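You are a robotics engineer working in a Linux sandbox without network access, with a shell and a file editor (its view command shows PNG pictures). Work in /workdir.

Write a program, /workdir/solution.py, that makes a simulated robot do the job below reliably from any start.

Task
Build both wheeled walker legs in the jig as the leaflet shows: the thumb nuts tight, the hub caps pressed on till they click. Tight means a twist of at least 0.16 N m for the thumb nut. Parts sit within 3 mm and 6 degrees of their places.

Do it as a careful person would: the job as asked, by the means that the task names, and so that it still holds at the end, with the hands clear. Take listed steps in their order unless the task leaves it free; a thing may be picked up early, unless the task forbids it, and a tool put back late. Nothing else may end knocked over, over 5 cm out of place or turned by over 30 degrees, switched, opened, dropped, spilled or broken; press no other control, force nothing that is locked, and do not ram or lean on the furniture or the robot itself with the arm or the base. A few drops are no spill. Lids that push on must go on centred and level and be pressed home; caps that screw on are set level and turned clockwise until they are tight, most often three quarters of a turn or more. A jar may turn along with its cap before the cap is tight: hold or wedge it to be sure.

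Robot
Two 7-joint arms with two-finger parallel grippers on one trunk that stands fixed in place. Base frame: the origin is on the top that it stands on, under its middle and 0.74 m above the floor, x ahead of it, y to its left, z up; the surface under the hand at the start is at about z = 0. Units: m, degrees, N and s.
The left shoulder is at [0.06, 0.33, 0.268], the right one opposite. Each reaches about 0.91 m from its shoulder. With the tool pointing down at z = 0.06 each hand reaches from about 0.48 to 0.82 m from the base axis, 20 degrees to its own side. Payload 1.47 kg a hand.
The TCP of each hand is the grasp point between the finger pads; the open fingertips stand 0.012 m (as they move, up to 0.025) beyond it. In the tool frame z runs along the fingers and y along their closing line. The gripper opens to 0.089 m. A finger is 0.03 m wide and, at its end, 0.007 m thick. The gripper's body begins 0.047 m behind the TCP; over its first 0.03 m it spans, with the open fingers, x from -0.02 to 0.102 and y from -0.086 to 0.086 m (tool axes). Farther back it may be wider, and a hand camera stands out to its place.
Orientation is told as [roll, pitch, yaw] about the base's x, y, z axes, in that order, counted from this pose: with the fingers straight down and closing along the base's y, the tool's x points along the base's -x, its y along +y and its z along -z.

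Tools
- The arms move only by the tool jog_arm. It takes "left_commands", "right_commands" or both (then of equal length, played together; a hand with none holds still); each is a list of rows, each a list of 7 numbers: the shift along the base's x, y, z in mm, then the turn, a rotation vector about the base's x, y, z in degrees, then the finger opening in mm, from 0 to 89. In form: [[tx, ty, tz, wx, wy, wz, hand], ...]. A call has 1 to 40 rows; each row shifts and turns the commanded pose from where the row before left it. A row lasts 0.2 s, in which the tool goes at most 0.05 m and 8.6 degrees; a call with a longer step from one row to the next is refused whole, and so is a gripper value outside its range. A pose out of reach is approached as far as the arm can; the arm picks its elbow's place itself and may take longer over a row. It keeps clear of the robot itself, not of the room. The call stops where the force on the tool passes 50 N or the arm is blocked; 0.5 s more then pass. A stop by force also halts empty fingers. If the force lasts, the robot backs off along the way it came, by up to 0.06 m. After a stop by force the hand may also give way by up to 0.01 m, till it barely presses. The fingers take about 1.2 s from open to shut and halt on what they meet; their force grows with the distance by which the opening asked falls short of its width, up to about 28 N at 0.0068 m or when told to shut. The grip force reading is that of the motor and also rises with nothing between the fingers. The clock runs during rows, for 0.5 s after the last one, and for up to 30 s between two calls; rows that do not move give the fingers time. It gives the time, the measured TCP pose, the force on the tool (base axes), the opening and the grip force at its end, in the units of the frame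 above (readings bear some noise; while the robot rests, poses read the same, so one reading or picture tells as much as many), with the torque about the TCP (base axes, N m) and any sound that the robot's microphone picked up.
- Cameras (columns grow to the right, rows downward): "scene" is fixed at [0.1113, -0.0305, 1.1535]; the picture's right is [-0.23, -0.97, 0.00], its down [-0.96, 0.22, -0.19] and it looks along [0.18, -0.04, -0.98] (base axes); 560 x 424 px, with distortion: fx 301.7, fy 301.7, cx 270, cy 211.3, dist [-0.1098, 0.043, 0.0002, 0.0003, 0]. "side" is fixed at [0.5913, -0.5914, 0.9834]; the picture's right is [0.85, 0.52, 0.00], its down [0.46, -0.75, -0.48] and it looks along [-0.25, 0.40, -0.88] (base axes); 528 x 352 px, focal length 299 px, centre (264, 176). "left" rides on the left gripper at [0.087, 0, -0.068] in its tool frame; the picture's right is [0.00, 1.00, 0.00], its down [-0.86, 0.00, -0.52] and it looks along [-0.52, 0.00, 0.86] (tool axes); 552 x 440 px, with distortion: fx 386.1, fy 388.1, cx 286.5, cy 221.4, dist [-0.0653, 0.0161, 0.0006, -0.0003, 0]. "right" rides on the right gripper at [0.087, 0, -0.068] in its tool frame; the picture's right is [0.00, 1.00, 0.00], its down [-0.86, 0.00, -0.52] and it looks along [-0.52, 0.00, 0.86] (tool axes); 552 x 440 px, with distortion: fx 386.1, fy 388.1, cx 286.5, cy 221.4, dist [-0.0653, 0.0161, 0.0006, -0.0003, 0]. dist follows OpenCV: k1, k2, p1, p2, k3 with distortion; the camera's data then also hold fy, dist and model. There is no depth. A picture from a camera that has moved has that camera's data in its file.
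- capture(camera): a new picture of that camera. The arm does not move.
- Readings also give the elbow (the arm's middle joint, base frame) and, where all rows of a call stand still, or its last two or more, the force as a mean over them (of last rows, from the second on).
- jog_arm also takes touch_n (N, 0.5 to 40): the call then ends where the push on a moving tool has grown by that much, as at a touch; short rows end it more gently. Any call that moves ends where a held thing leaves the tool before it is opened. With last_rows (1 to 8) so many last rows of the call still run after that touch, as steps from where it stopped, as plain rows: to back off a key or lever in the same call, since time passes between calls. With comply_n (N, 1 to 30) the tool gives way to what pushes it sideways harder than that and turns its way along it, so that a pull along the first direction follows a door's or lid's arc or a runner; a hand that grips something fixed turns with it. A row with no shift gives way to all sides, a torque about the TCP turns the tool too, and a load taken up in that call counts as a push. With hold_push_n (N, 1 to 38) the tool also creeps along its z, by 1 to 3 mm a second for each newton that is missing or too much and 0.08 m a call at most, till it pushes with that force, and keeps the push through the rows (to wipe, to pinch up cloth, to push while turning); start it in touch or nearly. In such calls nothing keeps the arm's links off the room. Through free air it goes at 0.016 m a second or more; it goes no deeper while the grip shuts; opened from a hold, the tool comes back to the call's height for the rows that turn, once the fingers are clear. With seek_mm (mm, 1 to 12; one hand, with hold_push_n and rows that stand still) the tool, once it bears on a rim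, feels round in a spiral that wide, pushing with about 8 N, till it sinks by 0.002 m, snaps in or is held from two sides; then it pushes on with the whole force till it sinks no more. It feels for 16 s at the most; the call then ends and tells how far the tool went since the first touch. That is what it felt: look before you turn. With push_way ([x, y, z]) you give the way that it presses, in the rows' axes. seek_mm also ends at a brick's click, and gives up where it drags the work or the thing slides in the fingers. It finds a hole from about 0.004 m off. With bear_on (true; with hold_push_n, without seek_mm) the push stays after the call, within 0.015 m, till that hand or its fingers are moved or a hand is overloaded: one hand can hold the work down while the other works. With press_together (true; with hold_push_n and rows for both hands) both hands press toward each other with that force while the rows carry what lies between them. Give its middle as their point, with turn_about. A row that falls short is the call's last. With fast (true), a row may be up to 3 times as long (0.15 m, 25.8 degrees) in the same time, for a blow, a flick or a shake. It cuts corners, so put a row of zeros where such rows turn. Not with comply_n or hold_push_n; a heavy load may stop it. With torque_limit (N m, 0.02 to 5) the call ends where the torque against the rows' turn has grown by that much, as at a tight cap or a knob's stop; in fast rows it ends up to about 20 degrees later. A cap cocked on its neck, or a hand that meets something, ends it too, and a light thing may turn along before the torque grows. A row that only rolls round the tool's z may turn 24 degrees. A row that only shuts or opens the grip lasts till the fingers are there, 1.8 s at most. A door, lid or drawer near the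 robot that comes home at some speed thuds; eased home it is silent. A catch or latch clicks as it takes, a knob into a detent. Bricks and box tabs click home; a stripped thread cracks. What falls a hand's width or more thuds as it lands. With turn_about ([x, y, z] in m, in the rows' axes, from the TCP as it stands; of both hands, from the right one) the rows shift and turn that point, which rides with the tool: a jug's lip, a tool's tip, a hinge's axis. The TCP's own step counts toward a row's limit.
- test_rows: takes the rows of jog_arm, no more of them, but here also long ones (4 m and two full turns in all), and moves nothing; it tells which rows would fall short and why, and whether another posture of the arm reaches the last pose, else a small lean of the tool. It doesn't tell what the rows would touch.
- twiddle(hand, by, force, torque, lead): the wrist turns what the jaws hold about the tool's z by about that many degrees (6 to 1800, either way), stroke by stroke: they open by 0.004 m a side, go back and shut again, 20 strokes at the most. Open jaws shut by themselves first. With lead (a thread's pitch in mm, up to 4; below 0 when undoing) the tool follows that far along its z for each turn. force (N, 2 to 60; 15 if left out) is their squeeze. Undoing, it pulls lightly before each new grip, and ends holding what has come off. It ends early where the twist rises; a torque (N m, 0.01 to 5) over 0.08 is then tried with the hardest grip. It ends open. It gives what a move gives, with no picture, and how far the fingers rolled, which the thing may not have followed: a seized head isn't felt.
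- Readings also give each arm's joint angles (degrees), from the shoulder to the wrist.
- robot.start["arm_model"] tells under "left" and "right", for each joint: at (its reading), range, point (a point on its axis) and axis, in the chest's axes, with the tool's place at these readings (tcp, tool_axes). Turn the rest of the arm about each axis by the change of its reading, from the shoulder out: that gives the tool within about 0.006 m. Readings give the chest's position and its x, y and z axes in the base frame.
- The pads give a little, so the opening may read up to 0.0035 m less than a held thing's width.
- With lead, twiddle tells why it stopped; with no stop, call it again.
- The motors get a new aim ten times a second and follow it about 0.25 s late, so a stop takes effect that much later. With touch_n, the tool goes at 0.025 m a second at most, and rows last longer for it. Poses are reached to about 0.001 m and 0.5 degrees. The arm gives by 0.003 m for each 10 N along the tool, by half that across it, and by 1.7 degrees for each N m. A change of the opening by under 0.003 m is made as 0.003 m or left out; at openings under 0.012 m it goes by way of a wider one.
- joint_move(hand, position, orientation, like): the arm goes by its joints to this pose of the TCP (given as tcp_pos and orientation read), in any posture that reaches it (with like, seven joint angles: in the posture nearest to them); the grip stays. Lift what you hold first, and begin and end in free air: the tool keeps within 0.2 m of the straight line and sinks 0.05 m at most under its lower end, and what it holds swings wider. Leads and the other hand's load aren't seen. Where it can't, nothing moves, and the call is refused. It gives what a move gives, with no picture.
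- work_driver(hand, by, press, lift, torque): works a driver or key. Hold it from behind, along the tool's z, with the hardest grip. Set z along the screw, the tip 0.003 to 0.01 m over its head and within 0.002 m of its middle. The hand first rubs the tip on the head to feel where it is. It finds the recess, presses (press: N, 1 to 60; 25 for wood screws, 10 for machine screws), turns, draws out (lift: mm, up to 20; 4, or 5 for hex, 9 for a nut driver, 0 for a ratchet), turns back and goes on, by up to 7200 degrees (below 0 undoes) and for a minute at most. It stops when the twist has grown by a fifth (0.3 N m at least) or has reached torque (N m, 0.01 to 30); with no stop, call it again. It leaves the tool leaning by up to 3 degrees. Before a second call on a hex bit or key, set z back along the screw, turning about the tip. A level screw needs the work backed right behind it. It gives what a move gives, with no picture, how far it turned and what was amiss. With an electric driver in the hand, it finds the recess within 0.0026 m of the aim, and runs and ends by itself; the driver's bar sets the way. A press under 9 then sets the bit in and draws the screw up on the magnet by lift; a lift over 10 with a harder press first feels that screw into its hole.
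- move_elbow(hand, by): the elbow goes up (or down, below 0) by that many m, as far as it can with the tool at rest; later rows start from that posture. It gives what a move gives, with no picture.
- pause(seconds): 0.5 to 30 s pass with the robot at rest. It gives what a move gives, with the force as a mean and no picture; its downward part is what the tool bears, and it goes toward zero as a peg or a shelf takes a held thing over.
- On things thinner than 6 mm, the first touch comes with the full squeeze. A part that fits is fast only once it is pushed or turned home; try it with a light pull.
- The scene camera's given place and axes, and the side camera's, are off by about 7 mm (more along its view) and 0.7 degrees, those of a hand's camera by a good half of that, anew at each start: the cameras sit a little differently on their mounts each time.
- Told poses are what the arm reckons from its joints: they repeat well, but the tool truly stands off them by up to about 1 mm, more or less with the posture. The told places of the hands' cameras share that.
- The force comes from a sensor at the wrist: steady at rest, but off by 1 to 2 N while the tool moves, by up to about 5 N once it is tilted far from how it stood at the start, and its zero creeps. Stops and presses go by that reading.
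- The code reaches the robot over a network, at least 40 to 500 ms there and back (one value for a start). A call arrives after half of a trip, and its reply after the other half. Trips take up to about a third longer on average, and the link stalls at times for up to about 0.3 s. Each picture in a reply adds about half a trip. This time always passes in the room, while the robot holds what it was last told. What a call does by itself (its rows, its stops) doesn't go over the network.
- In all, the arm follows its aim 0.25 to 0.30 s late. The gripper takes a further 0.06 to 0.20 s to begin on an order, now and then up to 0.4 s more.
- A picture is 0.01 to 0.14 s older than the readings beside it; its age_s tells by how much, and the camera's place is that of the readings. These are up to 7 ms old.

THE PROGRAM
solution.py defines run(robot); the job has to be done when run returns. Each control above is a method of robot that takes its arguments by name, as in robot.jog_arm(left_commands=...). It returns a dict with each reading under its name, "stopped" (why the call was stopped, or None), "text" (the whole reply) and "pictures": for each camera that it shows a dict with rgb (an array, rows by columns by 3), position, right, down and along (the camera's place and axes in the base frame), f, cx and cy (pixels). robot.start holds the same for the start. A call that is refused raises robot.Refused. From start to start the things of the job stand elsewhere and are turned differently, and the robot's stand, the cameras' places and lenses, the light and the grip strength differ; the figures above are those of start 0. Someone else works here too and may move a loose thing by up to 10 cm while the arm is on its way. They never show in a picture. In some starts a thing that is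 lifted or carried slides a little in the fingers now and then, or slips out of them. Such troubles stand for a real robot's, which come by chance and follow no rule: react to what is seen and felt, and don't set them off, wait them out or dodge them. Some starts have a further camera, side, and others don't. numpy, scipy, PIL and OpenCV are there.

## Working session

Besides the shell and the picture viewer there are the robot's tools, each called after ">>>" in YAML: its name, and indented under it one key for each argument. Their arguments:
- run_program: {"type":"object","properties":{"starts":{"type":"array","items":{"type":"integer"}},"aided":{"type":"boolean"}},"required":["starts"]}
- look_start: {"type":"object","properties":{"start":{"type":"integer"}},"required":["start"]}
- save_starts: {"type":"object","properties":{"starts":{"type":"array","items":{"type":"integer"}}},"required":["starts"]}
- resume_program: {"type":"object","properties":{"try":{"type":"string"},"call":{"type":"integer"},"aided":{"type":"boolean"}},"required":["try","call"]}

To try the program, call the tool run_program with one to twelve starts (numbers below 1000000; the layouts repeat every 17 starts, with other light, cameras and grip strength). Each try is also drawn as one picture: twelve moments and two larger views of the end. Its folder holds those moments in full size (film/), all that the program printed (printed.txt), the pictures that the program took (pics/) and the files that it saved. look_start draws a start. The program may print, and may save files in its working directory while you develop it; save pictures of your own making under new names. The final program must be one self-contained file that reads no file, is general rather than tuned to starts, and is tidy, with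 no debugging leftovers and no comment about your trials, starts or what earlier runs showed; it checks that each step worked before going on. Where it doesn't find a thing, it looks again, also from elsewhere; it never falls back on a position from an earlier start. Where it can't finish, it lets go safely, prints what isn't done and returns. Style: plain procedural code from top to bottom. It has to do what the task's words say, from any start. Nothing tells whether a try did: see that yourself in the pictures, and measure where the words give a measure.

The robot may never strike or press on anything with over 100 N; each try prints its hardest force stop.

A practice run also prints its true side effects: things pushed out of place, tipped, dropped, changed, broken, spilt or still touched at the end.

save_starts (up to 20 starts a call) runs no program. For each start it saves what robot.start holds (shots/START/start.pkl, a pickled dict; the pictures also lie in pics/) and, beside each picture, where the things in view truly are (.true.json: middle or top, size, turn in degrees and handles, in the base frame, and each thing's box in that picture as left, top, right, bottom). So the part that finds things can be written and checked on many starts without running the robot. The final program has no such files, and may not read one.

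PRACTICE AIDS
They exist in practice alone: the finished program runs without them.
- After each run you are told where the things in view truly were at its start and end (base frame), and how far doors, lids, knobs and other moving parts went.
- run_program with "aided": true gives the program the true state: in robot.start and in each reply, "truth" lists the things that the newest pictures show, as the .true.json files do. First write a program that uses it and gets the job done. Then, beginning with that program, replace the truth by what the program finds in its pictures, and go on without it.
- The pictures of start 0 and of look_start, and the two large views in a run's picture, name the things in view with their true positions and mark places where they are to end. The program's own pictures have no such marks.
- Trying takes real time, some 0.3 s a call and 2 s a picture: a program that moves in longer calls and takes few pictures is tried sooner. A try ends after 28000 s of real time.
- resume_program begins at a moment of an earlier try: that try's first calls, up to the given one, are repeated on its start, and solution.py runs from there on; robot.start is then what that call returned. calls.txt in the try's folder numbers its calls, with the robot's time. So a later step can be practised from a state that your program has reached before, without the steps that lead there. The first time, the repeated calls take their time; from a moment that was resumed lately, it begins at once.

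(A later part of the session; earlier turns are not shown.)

```bash
cd /workdir; cut -c1-260 runs/008_start1/printed.txt
```

```text
[294 t451 r890] ===== 4 ('bearing', 0.052, 0.072)
[301 t462 r909] bearing left high [443.79, 361.69, 20.0] -0.0 low [-0.33, 0.4, 0.0] -0.0 m1.00 s1.00 both [-0.35, 0.12, -0.3] m1.00 true [0.444, 0.362] z[0.02, 0.027] tilt 0 yaw -90.0
[302 t464 r911]    descend [-0.24, 0.18, 0.13]
[303 t465 r914]    descend [0.86, 0.48, 0.08]
[304 t468 r919] gripped 0.0216 26.2 [0.0, -0.1, 0.8] [0.66, 0.38, -0.02]
[306 t469 r924] seated [-0.71, -0.0, 26.3] [0.0, -0.03, -0.0] 1.0
[307 t471 r929] lifted None 0.0216 [0.5, -0.2, 0.4]
[308 t473 r934]     jog_arm stopped: stopped in row 5 (left hand): the held thing left the tool; the comman {}
[308 t473 r934] LOST 0.0137
[318 t487 r963] bearing left high [444.23, 419.45, 20.0] 0.0 low [-0.31, 0.55, 0.0] 0.0 m1.00 s1.00 both [-0.4, 0.46, -0.15] m1.00 true [0.444, 0.42] z[0.02, 0.027] tilt 0 yaw -90.0
[319 t489 r967]    descend [0.37, -0.22, 0.05]
[320 t490 r970]    descend [-0.33, 0.88, -0.78]
[321 t493 r975] gripped 0.0216 26.7 [-0.4, -0.4, 0.8] [0.27, 0.68, -0.28]
[323 t494 r981] seated [-0.66, 0.0, 26.05] [0.24, -0.01, -0.0] 1.0
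[324 t496 r986] lifted None 0.0216 [0.3, 0.0, 0.4]
[330 t505 r1017] axle [0.91, 0.97, -0.0] m0.86 s1.00 held [0.29, 0.05, -0.0] 0.77 drift [0.2, -0.2, 0.2]
[333 t509 r1027] axle [0.95, 0.7, -0.0] m0.84 s1.00 held [0.32, 0.06, -0.0] 0.8 drift [-0.8, -0.4, 0.0]
[333 t509 r1027] axle both [1.06, 0.87, -0.25] m0.85 [276.1, 12.04, 12.25]
[334 t511 r1032]    approach [-0.05, -0.42, 0.55] [-0.08  0.12 -0.1 ]
[335 t512 r1036]    approach [0.05, 0.38, -0.55] [-0.1   0.02 -0.1 ]
[336 t513 r1039]    approach [0.25, -0.02, 0.35] [-0.08  0.12 -0.1 ]
[337 t514 r1043] step foot [0.26, -0.23, 103.36] F [ 0.   0.4 -0.1] T [-0.01, 0.01, -0.01] w 0.0216
[338 t516 r1046] step foot [-0.83, -0.28, 100.96] F [ 0.3  0.4 -0.8] T [-0.01, 0.05, 0.0] w 0.0216
[339 t517 r1049] step foot [-0.93, -0.48, 100.16] F [-0.9  1.2  2.5] T [0.05, 0.03, 0.01] w 0.0216
[340 t518 r1053] step foot [-0.34, -1.13, 100.16] F [-1.7  1.4  6. ] T [0.04, 0.04, 0.02] w 0.0216
[341 t520 r1057] step foot [-0.3, -0.98, 98.66] F [-1.3  1.8  7.3] T [0.03, 0.09, 0.0] w 0.0216
[342 t521 r1062] step foot [-0.3, -1.18, 98.36] F [-2.7  2.5 10.4] T [0.08, 0.14, -0.01] w 0.0216
[343 t524 r1072] step foot [1.11, -3.15, 92.35] F [-2.5  3.  17.2] T [0.13, 0.12, -0.02] w 0.0211
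[344 t527 r1082] step foot [1.95, -2.9, 82.15] F [-1.1  3.3 17.5] T [0.1, 0.13, -0.02] w 0.0211
[345 t530 r1094] step foot [2.54, -2.74, 72.75] F [ 0.6  3.3 17.1] T [0.14, 0.08, -0.02] w 0.0209
[346 t532 r1105] step foot [2.84, -2.64, 62.05] F [ 1.1  4.2 16.4] T [-0.02, 0.14, -0.03] w 0.0209
[347 t534 r1113] step foot [2.42, -1.9, 54.45] F [ 3.   2.  10.3] T [0.09, 0.08, 0.01] w 0.0235
[348 t536 r1118] step foot [2.37, -2.04, 54.45] F [-0.2  3.7 15.6] T [0.04, 0.14, -0.01] w 0.024
[349 t537 r1122] step foot [2.8, -1.99, 53.25] F [-0.9  4.6 17.5] T [0.04, 0.11, -0.02] w 0.0233
[350 t538 r1128] step foot [2.65, -2.2, 51.65] F [ 0.2  5.2 19.3] T [0.07, 0.1, -0.02] w 0.0223
[351 t540 r1134]     jog_arm stopped: stopped in row 2 (left hand): the force on the tool passed its limit a {'stops so far': '1, the hardest at 50 N'}
[351 t540 r1134] step foot [1.8, -1.19, 49.86] F [-0.7  1.3  1.6] T [0.0, 0.08, 0.03] w 0.0185
[352 t541 r1140]     pause stopped:  {'stops so far': '1, the hardest at 50 N'}
[353 t541 r1142] held [1.0, 0.38, -0.0]
[354 t543 r1147]     jog_arm stopped:  {'stops so far': '1, the hardest at 50 N'}
[355 t545 r1151]     jog_arm stopped:  {'stops so far': '1, the hardest at 50 N'}
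[356 t546 r1154]     pause stopped:  {'stops so far': '1, the hardest at 50 N'}
[358 t548 r1159]     jog_arm stopped:  {'stops so far': '1, the hardest at 50 N'}
[359 t549 r1162]     pause stopped:  {'stops so far': '1, the hardest at 50 N'}
[360 t549 r1163] bearing seen [-0.31, 1.54, 2.46] 0.09 true [0.276, 0.012] z[0.091, 0.1] tilt 5 yaw -144.0
[360 t549 r1163] CHECKPOINT 5
[360 t549 r1163] ===== 5 ('bearing', 0.052, -0.072)
[361 t552 r1170]     jog_arm stopped:  {'stops so far': '1, the hardest at 50 N'}
[362 t554 r1175]     joint_move stopped:  {'stops so far': '1, the hardest at 50 N'}
[363 t555 r1178]     pause stopped:  {'stops so far': '1, the hardest at 50 N'}
[365 t558 r1185]     jog_arm stopped:  {'stops so far': '1, the hardest at 50 N'}
[366 t560 r1187]     pause stopped:  {'stops so far': '1, the hardest at 50 N'}
[367 t560 r1189] bearing right high [430.35, -429.22, 20.0] 0.0 low [0.38, -0.33, -0.0] 0.0 m1.00 s1.00 both [0.37, -0.24, -0.1] m1.00 true [0.431, -0.429] z[0.02, 0.027] tilt 0 yaw -94.0
[368 t561 r1191]     jog_arm stopped:  {'stops so far': '1, the hardest at 50 N'}
[368 t561 r1191]    descend [-0.52, 0.17, -0.43]
[369 t563 r1195]     jog_arm stopped:  {'stops so far': '1, the hardest at 50 N'}
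[369 t563 r1195]    descend [0.38, 0.47, -0.22]
[370 t565 r1201]     jog_arm stopped:  {'stops so far': '1, the hardest at 50 N'}
[370 t565 r1201] gripped 0.0221 27.5 [0.4, 0.0, -0.2] [0.58, 0.47, -0.02]
[371 t567 r1205]     pause stopped:  {'stops so far': '1, the hardest at 50 N'}
[372 t567 r1206] seated [0.05, 0.0, 26.31] [0.04, 0.11, -0.0] 1.0
[373 t569 r1212]     jog_arm stopped:  {'stops so far': '1, the hardest at 50 N'}
[373 t569 r1212] lifted None 0.0221 [0.3, -0.1, -0.5]
[374 t571 r1218]     jog_arm stopped:  {'stops so far': '1, the hardest at 50 N'}
[375 t574 r1223]     joint_move stopped:  {'stops so far': '1, the hardest at 50 N'}
[376 t576 r1229]     joint_move stopped:  {'stops so far': '1, the hardest at 50 N'}
[377 t577 r1232]     jog_arm stopped:  {'stops so far': '1, the hardest at 50 N'}
[378 t578 r1235]     pause stopped:  {'stops so far': '1, the hardest at 50 N'}
[379 t578 r1237] axle [-0.5, 0.23, -0.0] m0.75 s1.00 held [0.09, 0.09, 0.0] 0.68 drift [0.1, -0.1, -0.1]
[380 t581 r1240]     jog_arm stopped:  {'stops so far': '1, the hardest at 50 N'}
[381 t582 r1243]     pause stopped:  {'stops so far': '1, the hardest at 50 N'}
[382 t582 r1244] axle [-0.3, -0.34, 0.0] m0.78 s1.00 held [0.02, 0.11, 0.0] 0.69 drift [-0.3, 0.1, 0.0]
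[382 t582 r1244] axle both [-0.55, -0.13, 0.38] m0.65 [274.6, -132.14, 11.62]
[383 t584 r1249]     jog_arm stopped:  {'stops so far': '1, the hardest at 50 N'}
[383 t584 r1249]    approach [0.45, -0.27, 0.39] [-0.05  0.31 -0.  ]
[384 t585 r1251]     jog_arm stopped:  {'stops so far': '1, the hardest at 50 N'}
[384 t585 r1251]    approach [-0.25, 0.43, 0.29] [-0.03 -0.2  -0.  ]
[385 t586 r1254]     jog_arm stopped:  {'stops so far': '1, the hardest at 50 N'}
[385 t586 r1254]    approach [-0.05, -0.17, -1.01] [0.03 0.2  0.1 ]
[386 t589 r1258]     jog_arm stopped: stopped in row 7 (right hand): the force on the tool changed by as muc {'stops so far': '1, the hardest at 50 N'}
[386 t589 r1258] entered False foot [0.6, 0.25, 100.2] F [ 0.  -0.1  0.5] T [0.07, -0.01, 0.0] w 0.0221
[387 t592 r1271]     jog_arm stopped:  {'stops so far': '1, the hardest at 50 N'}
[387 t592 r1271] right joints allow a turn about the tool's z of: [170.0, -270.0] | stops so far: 1, the hardest at 50 N
[387 t592 r1271] pushed foot [1.34, 1.14, 87.4] F [-4.  -4.4 17.2] T [-0.08, 0.13, -0.05] w 0.0216
[388 t596 r1286]     jog_arm stopped:  {'stops so far': '1, the hardest at 50 N'}
[388 t596 r1286] right joints allow a turn about the tool's z of: [170.0, -270.0] | stops so far: 1, the hardest at 50 N
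[388 t596 r1286] pushed foot [1.8, 1.12, 71.9] F [-0.8 -2.8 13.4] T [0.0, 0.08, 0.01] w 0.0211
[389 t598 r1290]     pause stopped:  {'stops so far': '1, the hardest at 50 N'}
[390 t598 r1292] held [-3.08, -0.09, -0.0]
[391 t600 r1299]     jog_arm stopped:  {'stops so far': '1, the hardest at 50 N'}
[392 t602 r1301]     jog_arm stopped:  {'stops so far': '1, the hardest at 50 N'}
[393 t603 r1303]     pause stopped:  {'stops so far': '1, the hardest at 50 N'}
[395 t605 r1306]     jog_arm stopped:  {'stops so far': '1, the hardest at 50 N'}
[396 t606 r1308]     pause stopped:  {'stops so far': '1, the hardest at 50 N'}
[397 t606 r1309] bearing seen [-6.31, 1.98, -8.65] 0.11 true [0.275, -0.131] z[0.075, 0.083] tilt 2 yaw -27.0
[397 t606 r1309] CHECKPOINT 6
[397 t606 r1309] ===== 6 ('wheel', 0.054, 0.072)
[398 t609 r1313]     jog_arm stopped:  {'stops so far': '1, the hardest at 50 N'}
[399 t610 r1315]     joint_move stopped:  {'stops so far': '1, the hardest at 50 N'}
[400 t611 r1317]     pause stopped:  {'stops so far': '1, the hardest at 50 N'}
[402 t614 r1322]     jog_arm stopped:  {'stops so far': '1, the hardest at 50 N'}
[403 t616 r1324]     pause stopped:  {'stops so far': '1, the hardest at 50 N'}
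[404 t616 r1325] wheel left high [398.13, 140.44, 0.0] 0.0 low [0.4, 0.01, -0.0] 0.0 m0.90 s0.95 both [0.27, 0.01, -0.01] m0.90 true [0.398, 0.141] z[0.0, 0.036] tilt 0 yaw -117.0
[405 t618 r1328]     jog_arm stopped:  {'stops so far': '1, the hardest at 50 N'}
[405 t618 r1328]    descend [0.5, -0.45, 0.22]
[406 t621 r1332]     jog_arm stopped:  {'stops so far': '1, the hardest at 50 N'}
[406 t621 r1332]    descend [-0.2, -0.35, -0.49]
[407 t623 r1334]     jog_arm stopped:  {'stops so far': '1, the hardest at 50 N'}
[407 t623 r1334] gripped 0.0468 23.7 [0.2, 0.5, 2.8] [0.1, -0.65, -0.19]
[408 t624 r1337]     pause stopped:  {'stops so far': '1, the hardest at 50 N'}
[409 t624 r1338] seated [-0.94, -0.0, 46.1] [0.52, -0.05, 0.0] 0.51
[410 t626 r1342]     jog_arm stopped:  {'stops so far': '1, the hardest at 50 N'}
[410 t626 r1342] lifted None 0.0468 [0.3, -0.1, -0.9]
[411 t628 r1345]     jog_arm stopped:  {'stops so far': '1, the hardest at 50 N'}
[412 t631 r1350]     joint_move stopped:  {'stops so far': '1, the hardest at 50 N'}
[413 t633 r1354]     joint_move stopped:  {'stops so far': '1, the hardest at 50 N'}
[414 t634 r1357]     jog_arm stopped:  {'stops so far': '1, the hardest at 50 N'}
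[415 t636 r1359]     pause stopped:  {'stops so far': '1, the hardest at 50 N'}
[416 t636 r1361] axle [1.66, 0.04, 0.0] m0.45 s1.00 held [0.52, -0.04, 0.0] 0.55 drift [-0.2, -0.5, 0.0]
[417 t638 r1364]     jog_arm stopped:  {'stops so far': '1, the hardest at 50 N'}
[417 t638 r1364] axle both [1.65, 0.02, 0.02] m0.46 [275.47, 11.44, 11.98]
[418 t639 r1366]     jog_arm stopped:  {'stops so far': '1, the hardest at 50 N'}
[418 t639 r1366]    approach [0.07, 0.68, 0.8] [ 0.2   0.03 -0.1 ]
[419 t640 r1369]     jog_arm stopped:  {'stops so far': '1, the hardest at 50 N'}
[419 t640 r1369]    approach [0.37, 0.28, -0.3] [-0.3  -0.05  0.4 ]
[420 t641 r1372]     jog_arm stopped:  {'stops so far': '1, the hardest at 50 N'}
[420 t641 r1372]    approach [0.37, 0.28, 0.1] [ 0.21 -0.06 -0.1 ]
[421 t644 r1378]     jog_arm stopped:  {'stops so far': '1, the hardest at 50 N'}
[421 t644 r1378] entered True foot [0.09, 0.02, 96.49] F [ 0.5 -0.1  0.3] T [-0.02, 0.02, -0.01] w 0.0463
[422 t646 r1381]     jog_arm stopped: stopped in row 3 (left hand): the force on the tool changed by as much {'stops so far': '1, the hardest at 50 N'}
[422 t646 r1381] slid False foot [-0.09, 0.01, 93.99] F [-0.2  0.4 -0.1] T [-0.01, 0.0, -0.01] w 0.0463
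[423 t647 r1385]     jog_arm stopped: stopped in row 4 (left hand): the force on the tool changed by as much {'stops so far': '1, the hardest at 50 N'}
[423 t647 r1385] down False foot [-0.19, 0.01, 93.49] F [-0.8  0.4  0.2] T [-0.03, -0.08, 0.0] w 0.0463
[424 t650 r1394]     jog_arm stopped:  {'stops so far': '1, the hardest at 50 N'}
[424 t650 r1394] left joints allow a turn about the tool's z of: [150.0, -200.0] | stops so far: 1, the hardest at 50 N
[424 t650 r1394] pressed foot [0.72, -1.84, 92.79] F [-2.2  3.2 14.3] T [0.09, 0.09, -0.01] w 0.0463
[425 t652 r1398]     jog_arm stopped:  {'stops so far': '1, the hardest at 50 N'}
[426 t653 r1401]     jog_arm stopped:  {'stops so far': '1, the hardest at 50 N'}
[427 t654 r1403]     pause stopped:  {'stops so far': '1, the hardest at 50 N'}
[429 t656 r1406]     jog_arm stopped:  {'stops so far': '1, the hardest at 50 N'}
[430 t657 r1408]     pause stopped:  {'stops so far': '1, the hardest at 50 N'}
[431 t657 r1410] wheel seen [-0.51, 3.04, 0.14] 0.08 true [0.276, 0.011] z[0.092, 0.128] tilt 0 yaw -149.0
[431 t657 r1410] CHECKPOINT 7
[431 t657 r1410] ===== 7 ('wheel', 0.054, -0.072)
[432 t660 r1413]     jog_arm stopped:  {'stops so far': '1, the hardest at 50 N'}
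[433 t663 r1418]     joint_move stopped:  {'stops so far': '1, the hardest at 50 N'}
[434 t665 r1423]     joint_move stopped:  {'stops so far': '1, the hardest at 50 N'}
[435 t667 r1426]     joint_move stopped:  {'stops so far': '1, the hardest at 50 N'}
[436 t668 r1429]     pause stopped:  {'stops so far': '1, the hardest at 50 N'}
[438 t671 r1434]     jog_arm stopped:  {'stops so far': '1, the hardest at 50 N'}
[439 t672 r1437]     pause stopped:  {'stops so far': '1, the hardest at 50 N'}
[440 t672 r1438] wheel left high [205.85, 230.55, 0.0] 0.0 low [0.0, -0.34, 0.0] 0.0 m0.84 s0.94 both [-0.01, -0.27, 0.11] m0.91 true [0.206, 0.231] z[0.0, 0.036] tilt 0 yaw -154.0
[441 t675 r1441]     jog_arm stopped:  {'stops so far': '1, the hardest at 50 N'}
[441 t675 r1441]    descend [-0.74, -0.28, 0.32]
[442 t678 r1445]     jog_arm stopped:  {'stops so far': '1, the hardest at 50 N'}
[442 t678 r1445]    descend [0.36, -0.18, -0.51]
[443 t680 r1447]     jog_arm stopped:  {'stops so far': '1, the hardest at 50 N'}
[443 t680 r1447] gripped 0.048 27.5 [0.8, 0.4, 0.2] [0.56, -0.08, -0.31]
[444 t681 r1450]     jog_arm stopped:  {'stops so far': '1, the hardest at 50 N'}
[445 t683 r1454]     jog_arm stopped:  {'stops so far': '1, the hardest at 50 N'}
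[446 t685 r1457]     jog_arm stopped:  {'stops so far': '1, the hardest at 50 N'}
[447 t686 r1458]     joint_move stopped:  {'stops so far': '1, the hardest at 50 N'}
[448 t688 r1460]     pause stopped:  {'stops so far': '1, the hardest at 50 N'}
[450 t691 r1465]     jog_arm stopped:  {'stops so far': '1, the hardest at 50 N'}
[451 t692 r1467]     pause stopped:  {'stops so far': '1, the hardest at 50 N'}
[452 t692 r1469] wheel left high [206.33, 230.54, 0.0] -0.0 low [0.04, -0.44, 0.0] -0.0 m0.82 s0.94 both [0.01, -0.34, 0.13] m0.86 true [0.207, 0.231] z[0.0, 0.036] tilt 0 yaw -154.0
[453 t695 r1473]     jog_arm stopped:  {'stops so far': '1, the hardest at 50 N'}
[453 t695 r1473]    descend [-0.25, 0.0, -0.47]
[454 t698 r1478]     jog_arm stopped:  {'stops so far': '1, the hardest at 50 N'}
[454 t698 r1478]    descend [-0.15, -0.2, 0.37]
[455 t700 r1481]     jog_arm stopped:  {'stops so far': '1, the hardest at 50 N'}
[455 t700 r1481] gripped 0.0473 25.9 [0.3, 0.9, 1.0] [-0.05, -0.1, 0.47]
[456 t701 r1484]     pause stopped:  {'stops so far': '1, the hardest at 50 N'}
[457 t701 r1485] seated [0.17, 0.0, 46.77] [-0.27, -0.01, 0.0] 0.76
[458 t703 r1489]     jog_arm stopped:  {'stops so far': '1, the hardest at 50 N'}
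[458 t703 r1489] lifted None 0.0473 [0.3, 0.3, -1.6]
[459 t705 r1493]     jog_arm stopped:  {'stops so far': '1, the hardest at 50 N'}
[460 t709 r1500]     joint_move stopped:  {'stops so far': '1, the hardest at 50 N'}
[461 t711 r1505]     joint_move stopped:  {'stops so far': '1, the hardest at 50 N'}
[462 t713 r1508]     joint_move stopped:  {'stops so far': '1, the hardest at 50 N'}
[463 t714 r1511]     jog_arm stopped:  {'stops so far': '1, the hardest at 50 N'}
[464 t716 r1514]     pause stopped:  {'stops so far': '1, the hardest at 50 N'}
[465 t716 r1515] axle [0.18, 1.29, 0.0] m0.39 s1.00 held [-0.29, -0.02, 0.0] 0.74 drift [0.1, 0.3, 0.1]
[466 t718 r1519]     jog_arm stopped:  {'stops so far': '1, the hardest at 50 N'}
[466 t718 r1519] axle both [0.06, 1.35, 0.31] m0.36 [275.06, -131.01, 11.69]
[467 t719 r1522]     jog_arm stopped:  {'stops so far': '1, the hardest at 50 N'}
[467 t719 r1522]    approach [-0.63, -0.99, -0.47] [0.1 0.1 0. ]
[468 t721 r1525]     jog_arm stopped:  {'stops so far': '1, the hardest at 50 N'}
[468 t721 r1525]    approach [-0.03, 0.31, -0.07] [0.1 0.1 0. ]
[469 t722 r1528]     jog_arm stopped:  {'stops so far': '1, the hardest at 50 N'}
[469 t722 r1528]    approach [-0.03, -0.69, -0.57] [0.1 0.1 0. ]
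[470 t724 r1534]     jog_arm stopped:  {'stops so far': '1, the hardest at 50 N'}
[470 t724 r1534] entered True foot [0.25, -0.17, 96.63] F [ 0.   0.  -0.5] T [0.0, 0.02, 0.0] w 0.0473
[471 t727 r1539]     jog_arm stopped: stopped in row 7 (left hand): the force on the tool changed by as much {'stops so far': '1, the hardest at 50 N'}
[471 t727 r1539] slid False foot [-0.61, -0.27, 78.53] F [ 0.1 -0.4 -0.8] T [0.05, 0.05, -0.01] w 0.0473
[472 t729 r1546]     jog_arm stopped: stopped in row 7 (left hand): the force on the tool changed by as much {'stops so far': '1, the hardest at 50 N'}
[472 t729 r1546] down False foot [-0.21, -0.27, 76.63] F [-0.3  0.  -0.2] T [0.0, -0.01, 0.0] w 0.0473
[473 t732 r1554]     jog_arm stopped:  {'stops so far': '1, the hardest at 50 N'}
[473 t732 r1554] left joints allow a turn about the tool's z of: [230.0, -150.0] | stops so far: 1, the hardest at 50 N
[473 t732 r1554] pressed foot [0.59, -0.95, 72.63] F [-2.1  2.3 12.5] T [0.12, 0.06, -0.01] w 0.0473
[474 t733 r1559]     jog_arm stopped:  {'stops so far': '1, the hardest at 50 N'}
[475 t735 r1561]     jog_arm stopped:  {'stops so far': '1, the hardest at 50 N'}
[476 t736 r1563]     pause stopped:  {'stops so far': '1, the hardest at 50 N'}
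[478 t738 r1565]     jog_arm stopped:  {'stops so far': '1, the hardest at 50 N'}
[479 t739 r1567]     pause stopped:  {'stops so far': '1, the hardest at 50 N'}
[480 t739 r1568] wheel seen [3.83, -0.62, 7.17] 0.32 true [0.277, -0.132] z[0.072, 0.109] tilt 0 yaw 136.0
[480 t739 r1568] CHECKPOINT 8
[480 t739 r1568] ===== 8 ('bearing', 0.085, 0.072)
[481 t742 r1572]     jog_arm stopped:  {'stops so far': '1, the hardest at 50 N'}
[482 t743 r1575]     joint_move stopped:  {'stops so far': '1, the hardest at 50 N'}
[483 t744 r1577]     pause stopped:  {'stops so far': '1, the hardest at 50 N'}
[485 t748 r1583]     jog_arm stopped:  {'stops so far': '1, the hardest at 50 N'}
[486 t749 r1584]     pause stopped:  {'stops so far': '1, the hardest at 50 N'}
[487 t749 r1585] bearing right high [426.08, -487.36, 20.0] -0.0 low [0.17, 0.27, 0.0] 0.0 m1.00 s1.00 both [-0.09, 0.03, -0.4] m1.00 true [0.426, -0.487] z[0.02, 0.027] tilt 0 yaw -94.0
[488 t751 r1588]     jog_arm stopped:  {'stops so far': '1, the hardest at 50 N'}
[488 t751 r1588]    descend [0.11, 0.33, -0.09]
[489 t752 r1591]     jog_arm stopped:  {'stops so far': '1, the hardest at 50 N'}
[489 t752 r1591]    descend [0.51, 0.33, 0.17]
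[490 t755 r1597]     jog_arm stopped:  {'stops so far': '1, the hardest at 50 N'}
[490 t755 r1597] gripped 0.0211 26.9 [0.3, -0.2, -0.3] [0.51, 0.33, 0.27]
[491 t756 r1601]     pause stopped:  {'stops so far': '1, the hardest at 50 N'}
[492 t756 r1603] seated [-0.65, 0.0, 26.59] [0.26, 0.07, -0.0] 1.0
[493 t758 r1608]     jog_arm stopped:  {'stops so far': '1, the hardest at 50 N'}
[493 t758 r1608] lifted None 0.0211 [0.5, 0.2, -1.2]
[494 t760 r1613]     jog_arm stopped:  {'stops so far': '1, the hardest at 50 N'}
[495 t763 r1620]     joint_move stopped:  {'stops so far': '1, the hardest at 50 N'}
[496 t765 r1627]     joint_move stopped:  {'stops so far': '1, the hardest at 50 N'}
[497 t766 r1631]     jog_arm stopped:  {'stops so far': '1, the hardest at 50 N'}
[498 t768 r1634]     pause stopped:  {'stops so far': '1, the hardest at 50 N'}
[499 t768 r1636] axle [-0.71, 0.01, 0.0] m0.17 s0.88 held [0.3, 0.04, -0.0] 1.0 drift [-0.3, 0.8, -0.1]
[500 t770 r1643]     jog_arm stopped:  {'stops so far': '1, the hardest at 50 N'}
[501 t771 r1649]     pause stopped:  {'stops so far': '1, the hardest at 50 N'}
[502 t771 r1651] axle [-1.21, -1.57, -0.0] m0.33 s0.93 held [0.29, 0.05, -0.0] 1.0 drift [-0.3, 0.1, -0.2]
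[502 t771 r1651] axle both [-0.78, -0.92, -1.16] m0.26 [274.43, 12.15, 13.16]
[503 t773 r1659]     jog_arm stopped:  {'stops so far': '1, the hardest at 50 N'}
[503 t773 r1659]    approach [-0.21, -1.69, -1.19] [ 0.13 -0.18  0.2 ]
[504 t775 r1662]     jog_arm stopped:  {'stops so far': '1, the hardest at 50 N'}
[504 t775 r1662]    approach [-0.21, -0.09, -0.09] [ 0.13 -0.18 -0.3 ]
[505 t776 r1665]     jog_arm stopped:  {'stops so far': '1, the hardest at 50 N'}
[505 t776 r1665]    approach [-0.31, -0.39, 0.31] [0.05 0.31 0.2 ]
[506 t777 r1667]     jog_arm stopped:  {'stops so far': '1, the hardest at 50 N'}
[506 t777 r1667] step foot [0.13, 0.19, 103.01] F [-0.2 -0.1 -0.1] T [0.05, 0.04, 0.0] w 0.0211
[507 t778 r1670]     jog_arm stopped:  {'stops so far': '1, the hardest at 50 N'}
[507 t778 r1670] step foot [0.03, 0.19, 101.21] F [-0.1  0.  -0.1] T [0.03, 0.04, 0.0] w 0.0211
[508 t780 r1672]     jog_arm stopped:  {'stops so far': '1, the hardest at 50 N'}
[508 t780 r1672] step foot [0.13, -0.61, 98.61] F [-0.1  0.  -0.1] T [0.03, 0.04, 0.01] w 0.0211
[509 t781 r1674]     jog_arm stopped:  {'stops so far': '1, the hardest at 50 N'}
[509 t781 r1674] step foot [0.24, -0.46, 96.61] F [-0.1  0.  -0.2] T [0.04, 0.04, 0.0] w 0.0211
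[510 t782 r1677]     jog_arm stopped:  {'stops so far': '1, the hardest at 50 N'}
[510 t782 r1677] step foot [0.33, -0.11, 94.61] F [-0.2  0.1 -0.2] T [0.03, 0.02, 0.0] w 0.0211
[511 t784 r1680]     jog_arm stopped:  {'stops so far': '1, the hardest at 50 N'}
[511 t784 r1680] step foot [0.43, -0.01, 92.61] F [-0.2 -0.1 -0.2] T [0.05, 0.04, 0.0] w 0.0211
[512 t785 r1683]     jog_arm stopped:  {'stops so far': '1, the hardest at 50 N'}
[512 t785 r1683] step foot [0.33, 0.19, 90.41] F [-0.1  0.1 -0.1] T [0.03, 0.04, 0.0] w 0.0211
[513 t786 r1686]     jog_arm stopped:  {'stops so far': '1, the hardest at 50 N'}
[513 t786 r1686] step foot [0.13, -0.01, 88.21] F [-0.2  0.   0. ] T [0.03, 0.02, 0.0] w 0.0211
[514 t788 r1689]     jog_arm stopped:  {'stops so far': '1, the hardest at 50 N'}
[514 t788 r1689] step foot [0.43, 0.19, 86.01] F [-0.3  0.1 -0.3] T [0.01, 0.01, 0.0] w 0.0211
[515 t789 r1693]     jog_arm stopped:  {'stops so far': '1, the hardest at 50 N'}
[515 t789 r1693] step foot [0.53, -0.51, 83.71] F [-0.2  0.  -0.2] T [0.03, 0.04, 0.0] w 0.0211
[516 t790 r1696]     pause stopped:  {'stops so far': '1, the hardest at 50 N'}
[517 t790 r1698] held [0.28, 0.05, -0.0]
[518 t792 r1702]     jog_arm stopped:  {'stops so far': '1, the hardest at 50 N'}
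[519 t794 r1704]     jog_arm stopped:  {'stops so far': '1, the hardest at 50 N'}
[520 t795 r1707]     pause stopped:  {'stops so far': '1, the hardest at 50 N'}
[522 t797 r1710]     jog_arm stopped:  {'stops so far': '1, the hardest at 50 N'}
[523 t798 r1712]     pause stopped:  {'stops so far': '1, the hardest at 50 N'}
[524 t798 r1713] bearing seen [-0.29, 0.88, -3.34] 0.11 true [0.275, 0.018] z[0.051, 0.065] tilt 13 yaw -60.0
[524 t798 r1713] CHECKPOINT 9
[524 t798 r1713] ===== 9 ('bearing', 0.085, -0.072)
[525 t801 r1718]     jog_arm stopped:  {'stops so far': '1, the hardest at 50 N'}
[526 t804 r1723]     joint_move stopped:  {'stops so far': '1, the hardest at 50 N'}
[527 t805 r1725]     pause stopped:  {'stops so far': '1, the hardest at 50 N'}
[529 t808 r1732]     jog_arm stopped:  {'stops so far': '1, the hardest at 50 N'}
[530 t810 r1737]     joint_move stopped:  {'stops so far': '1, the hardest at 50 N'}
[531 t812 r1739]     pause stopped:  {'stops so far': '1, the hardest at 50 N'}
[533 t816 r1748]     joint_move stopped:  {'stops so far': '1, the hardest at 50 N'}
[534 t818 r1750]     pause stopped:  {'stops so far': '1, the hardest at 50 N'}
[536 t821 r1757]     joint_move stopped:  {'stops so far': '1, the hardest at 50 N'}
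[537 t824 r1763]     joint_move stopped:  {'stops so far': '1, the hardest at 50 N'}
[538 t826 r1765]     pause stopped:  {'stops so far': '1, the hardest at 50 N'}
[540 t830 r1775]     joint_move stopped:  {'stops so far': '1, the hardest at 50 N'}
[541 t831 r1777]     pause stopped:  {'stops so far': '1, the hardest at 50 N'}
[543 t835 r1786]     joint_move stopped:  {'stops so far': '1, the hardest at 50 N'}
[544 t836 r1787]     pause stopped:  {'stops so far': '1, the hardest at 50 N'}
[546 t842 r1796]     joint_move stopped:  {'stops so far': '1, the hardest at 50 N'}
[547 t843 r1798]     pause stopped:  {'stops so far': '1, the hardest at 50 N'}
[549 t847 r1807]     joint_move stopped:  {'stops so far': '1, the hardest at 50 N'}
[550 t849 r1810]     joint_move stopped:  {'stops so far': '1, the hardest at 50 N'}
[551 t851 r1815]     joint_move stopped:  {'stops so far': '1, the hardest at 50 N'}
[552 t853 r1817]     pause stopped:  {'stops so far': '1, the hardest at 50 N'}
[554 t857 r1825]     joint_move stopped:  {'stops so far': '1, the hardest at 50 N'}
[555 t859 r1827]     pause stopped:  {'stops so far': '1, the hardest at 50 N'}
[557 t864 r1837]     joint_move stopped:  {'stops so far': '1, the hardest at 50 N'}
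[558 t865 r1839]     pause stopped:  {'stops so far': '1, the hardest at 50 N'}
[560 t869 r1848]     joint_move stopped:  {'stops so far': '1, the hardest at 50 N'}
[561 t870 r1850]     pause stopped:  {'stops so far': '1, the hardest at 50 N'}
[563 t874 r1858]     joint_move stopped:  {'stops so far': '1, the hardest at 50 N'}
[564 t876 r1861]     joint_move stopped:  {'stops so far': '1, the hardest at 50 N'}
[565 t877 r1862]     pause stopped:  {'stops so far': '1, the hardest at 50 N'}
[567 t883 r1875]     joint_move stopped:  {'stops so far': '1, the hardest at 50 N'}
[568 t884 r1877]     pause stopped:  {'stops so far': '1, the hardest at 50 N'}
[570 t890 r1886]     joint_move stopped:  {'stops so far': '1, the hardest at 50 N'}
[571 t893 r1890]     joint_move stopped:  {'stops so far': '1, the hardest at 50 N'}
[572 t894 r1892]     pause stopped:  {'stops so far': '1, the hardest at 50 N'}
[574 t900 r1902]     joint_move stopped:  {'stops so far': '1, the hardest at 50 N'}
[575 t906 r1910]     joint_move stopped:  {'stops so far': '1, the hardest at 50 N'}
[576 t907 r1912]     pause stopped:  {'stops so far': '1, the hardest at 50 N'}
[578 t916 r1923]     joint_move stopped:  {'stops so far': '1, the hardest at 50 N'}
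[579 t919 r1926]     joint_move stopped:  {'stops so far': '1, the hardest at 50 N'}
[580 t920 r1928]     pause stopped:  {'stops so far': '1, the hardest at 50 N'}
[582 t926 r1936]     joint_move stopped:  {'stops so far': '1, the hardest at 50 N'}
[583 t927 r1938]     pause stopped:  {'stops so far': '1, the hardest at 50 N'}
[585 t933 r1948]     joint_move stopped:  {'stops so far': '1, the hardest at 50 N'}
[586 t934 r1949]     pause stopped:  {'stops so far': '1, the hardest at 50 N'}
Traceback (most recent call last):
  File "solution.py", line 1394, in run
    build_step(*todo[k])
    ~~~~~~~~~~^^^^^^^^^^
  File "solution.py", line 1270, in build_step
    raise Stuck(f"no {kind} within reach")
<run_path>.Stuck: no bearing within reach
```

```bash
cd /workdir; ls; ls src dev runs; wc -l src/*
```

```text
__pycache__
build.sh
dev
pics
runs
shots
solution.py
src
start0
dev:
cal005.npy
cal005b.npy
geo.py
hull.pkl
kin.py
lib0.py
mont.py
offline.py
show.py
t1.py
t10.py
t11.py
t12.py
t13.py
t14.py
t15.py
t16.py
t17.py
t18.py
t19.py
t2.py
t3.py
t4.py
t5.py
t6.py
t6b.py
t7.py
t8.py
t9.py
vis0.py

runs:
002_start0
003_start0
004_start2
005_start1
006_start1
007_start1
008_start1

src:
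a_head.py
b_arm.py
c_vision.py
d_find.py
e_job.py
x_test.py
z_dev.py
   96 src/a_head.py
  400 src/b_arm.py
  204 src/c_vision.py
  262 src/d_find.py
  335 src/e_job.py
   17 src/x_test.py
   81 src/z_dev.py
 1395 total
```

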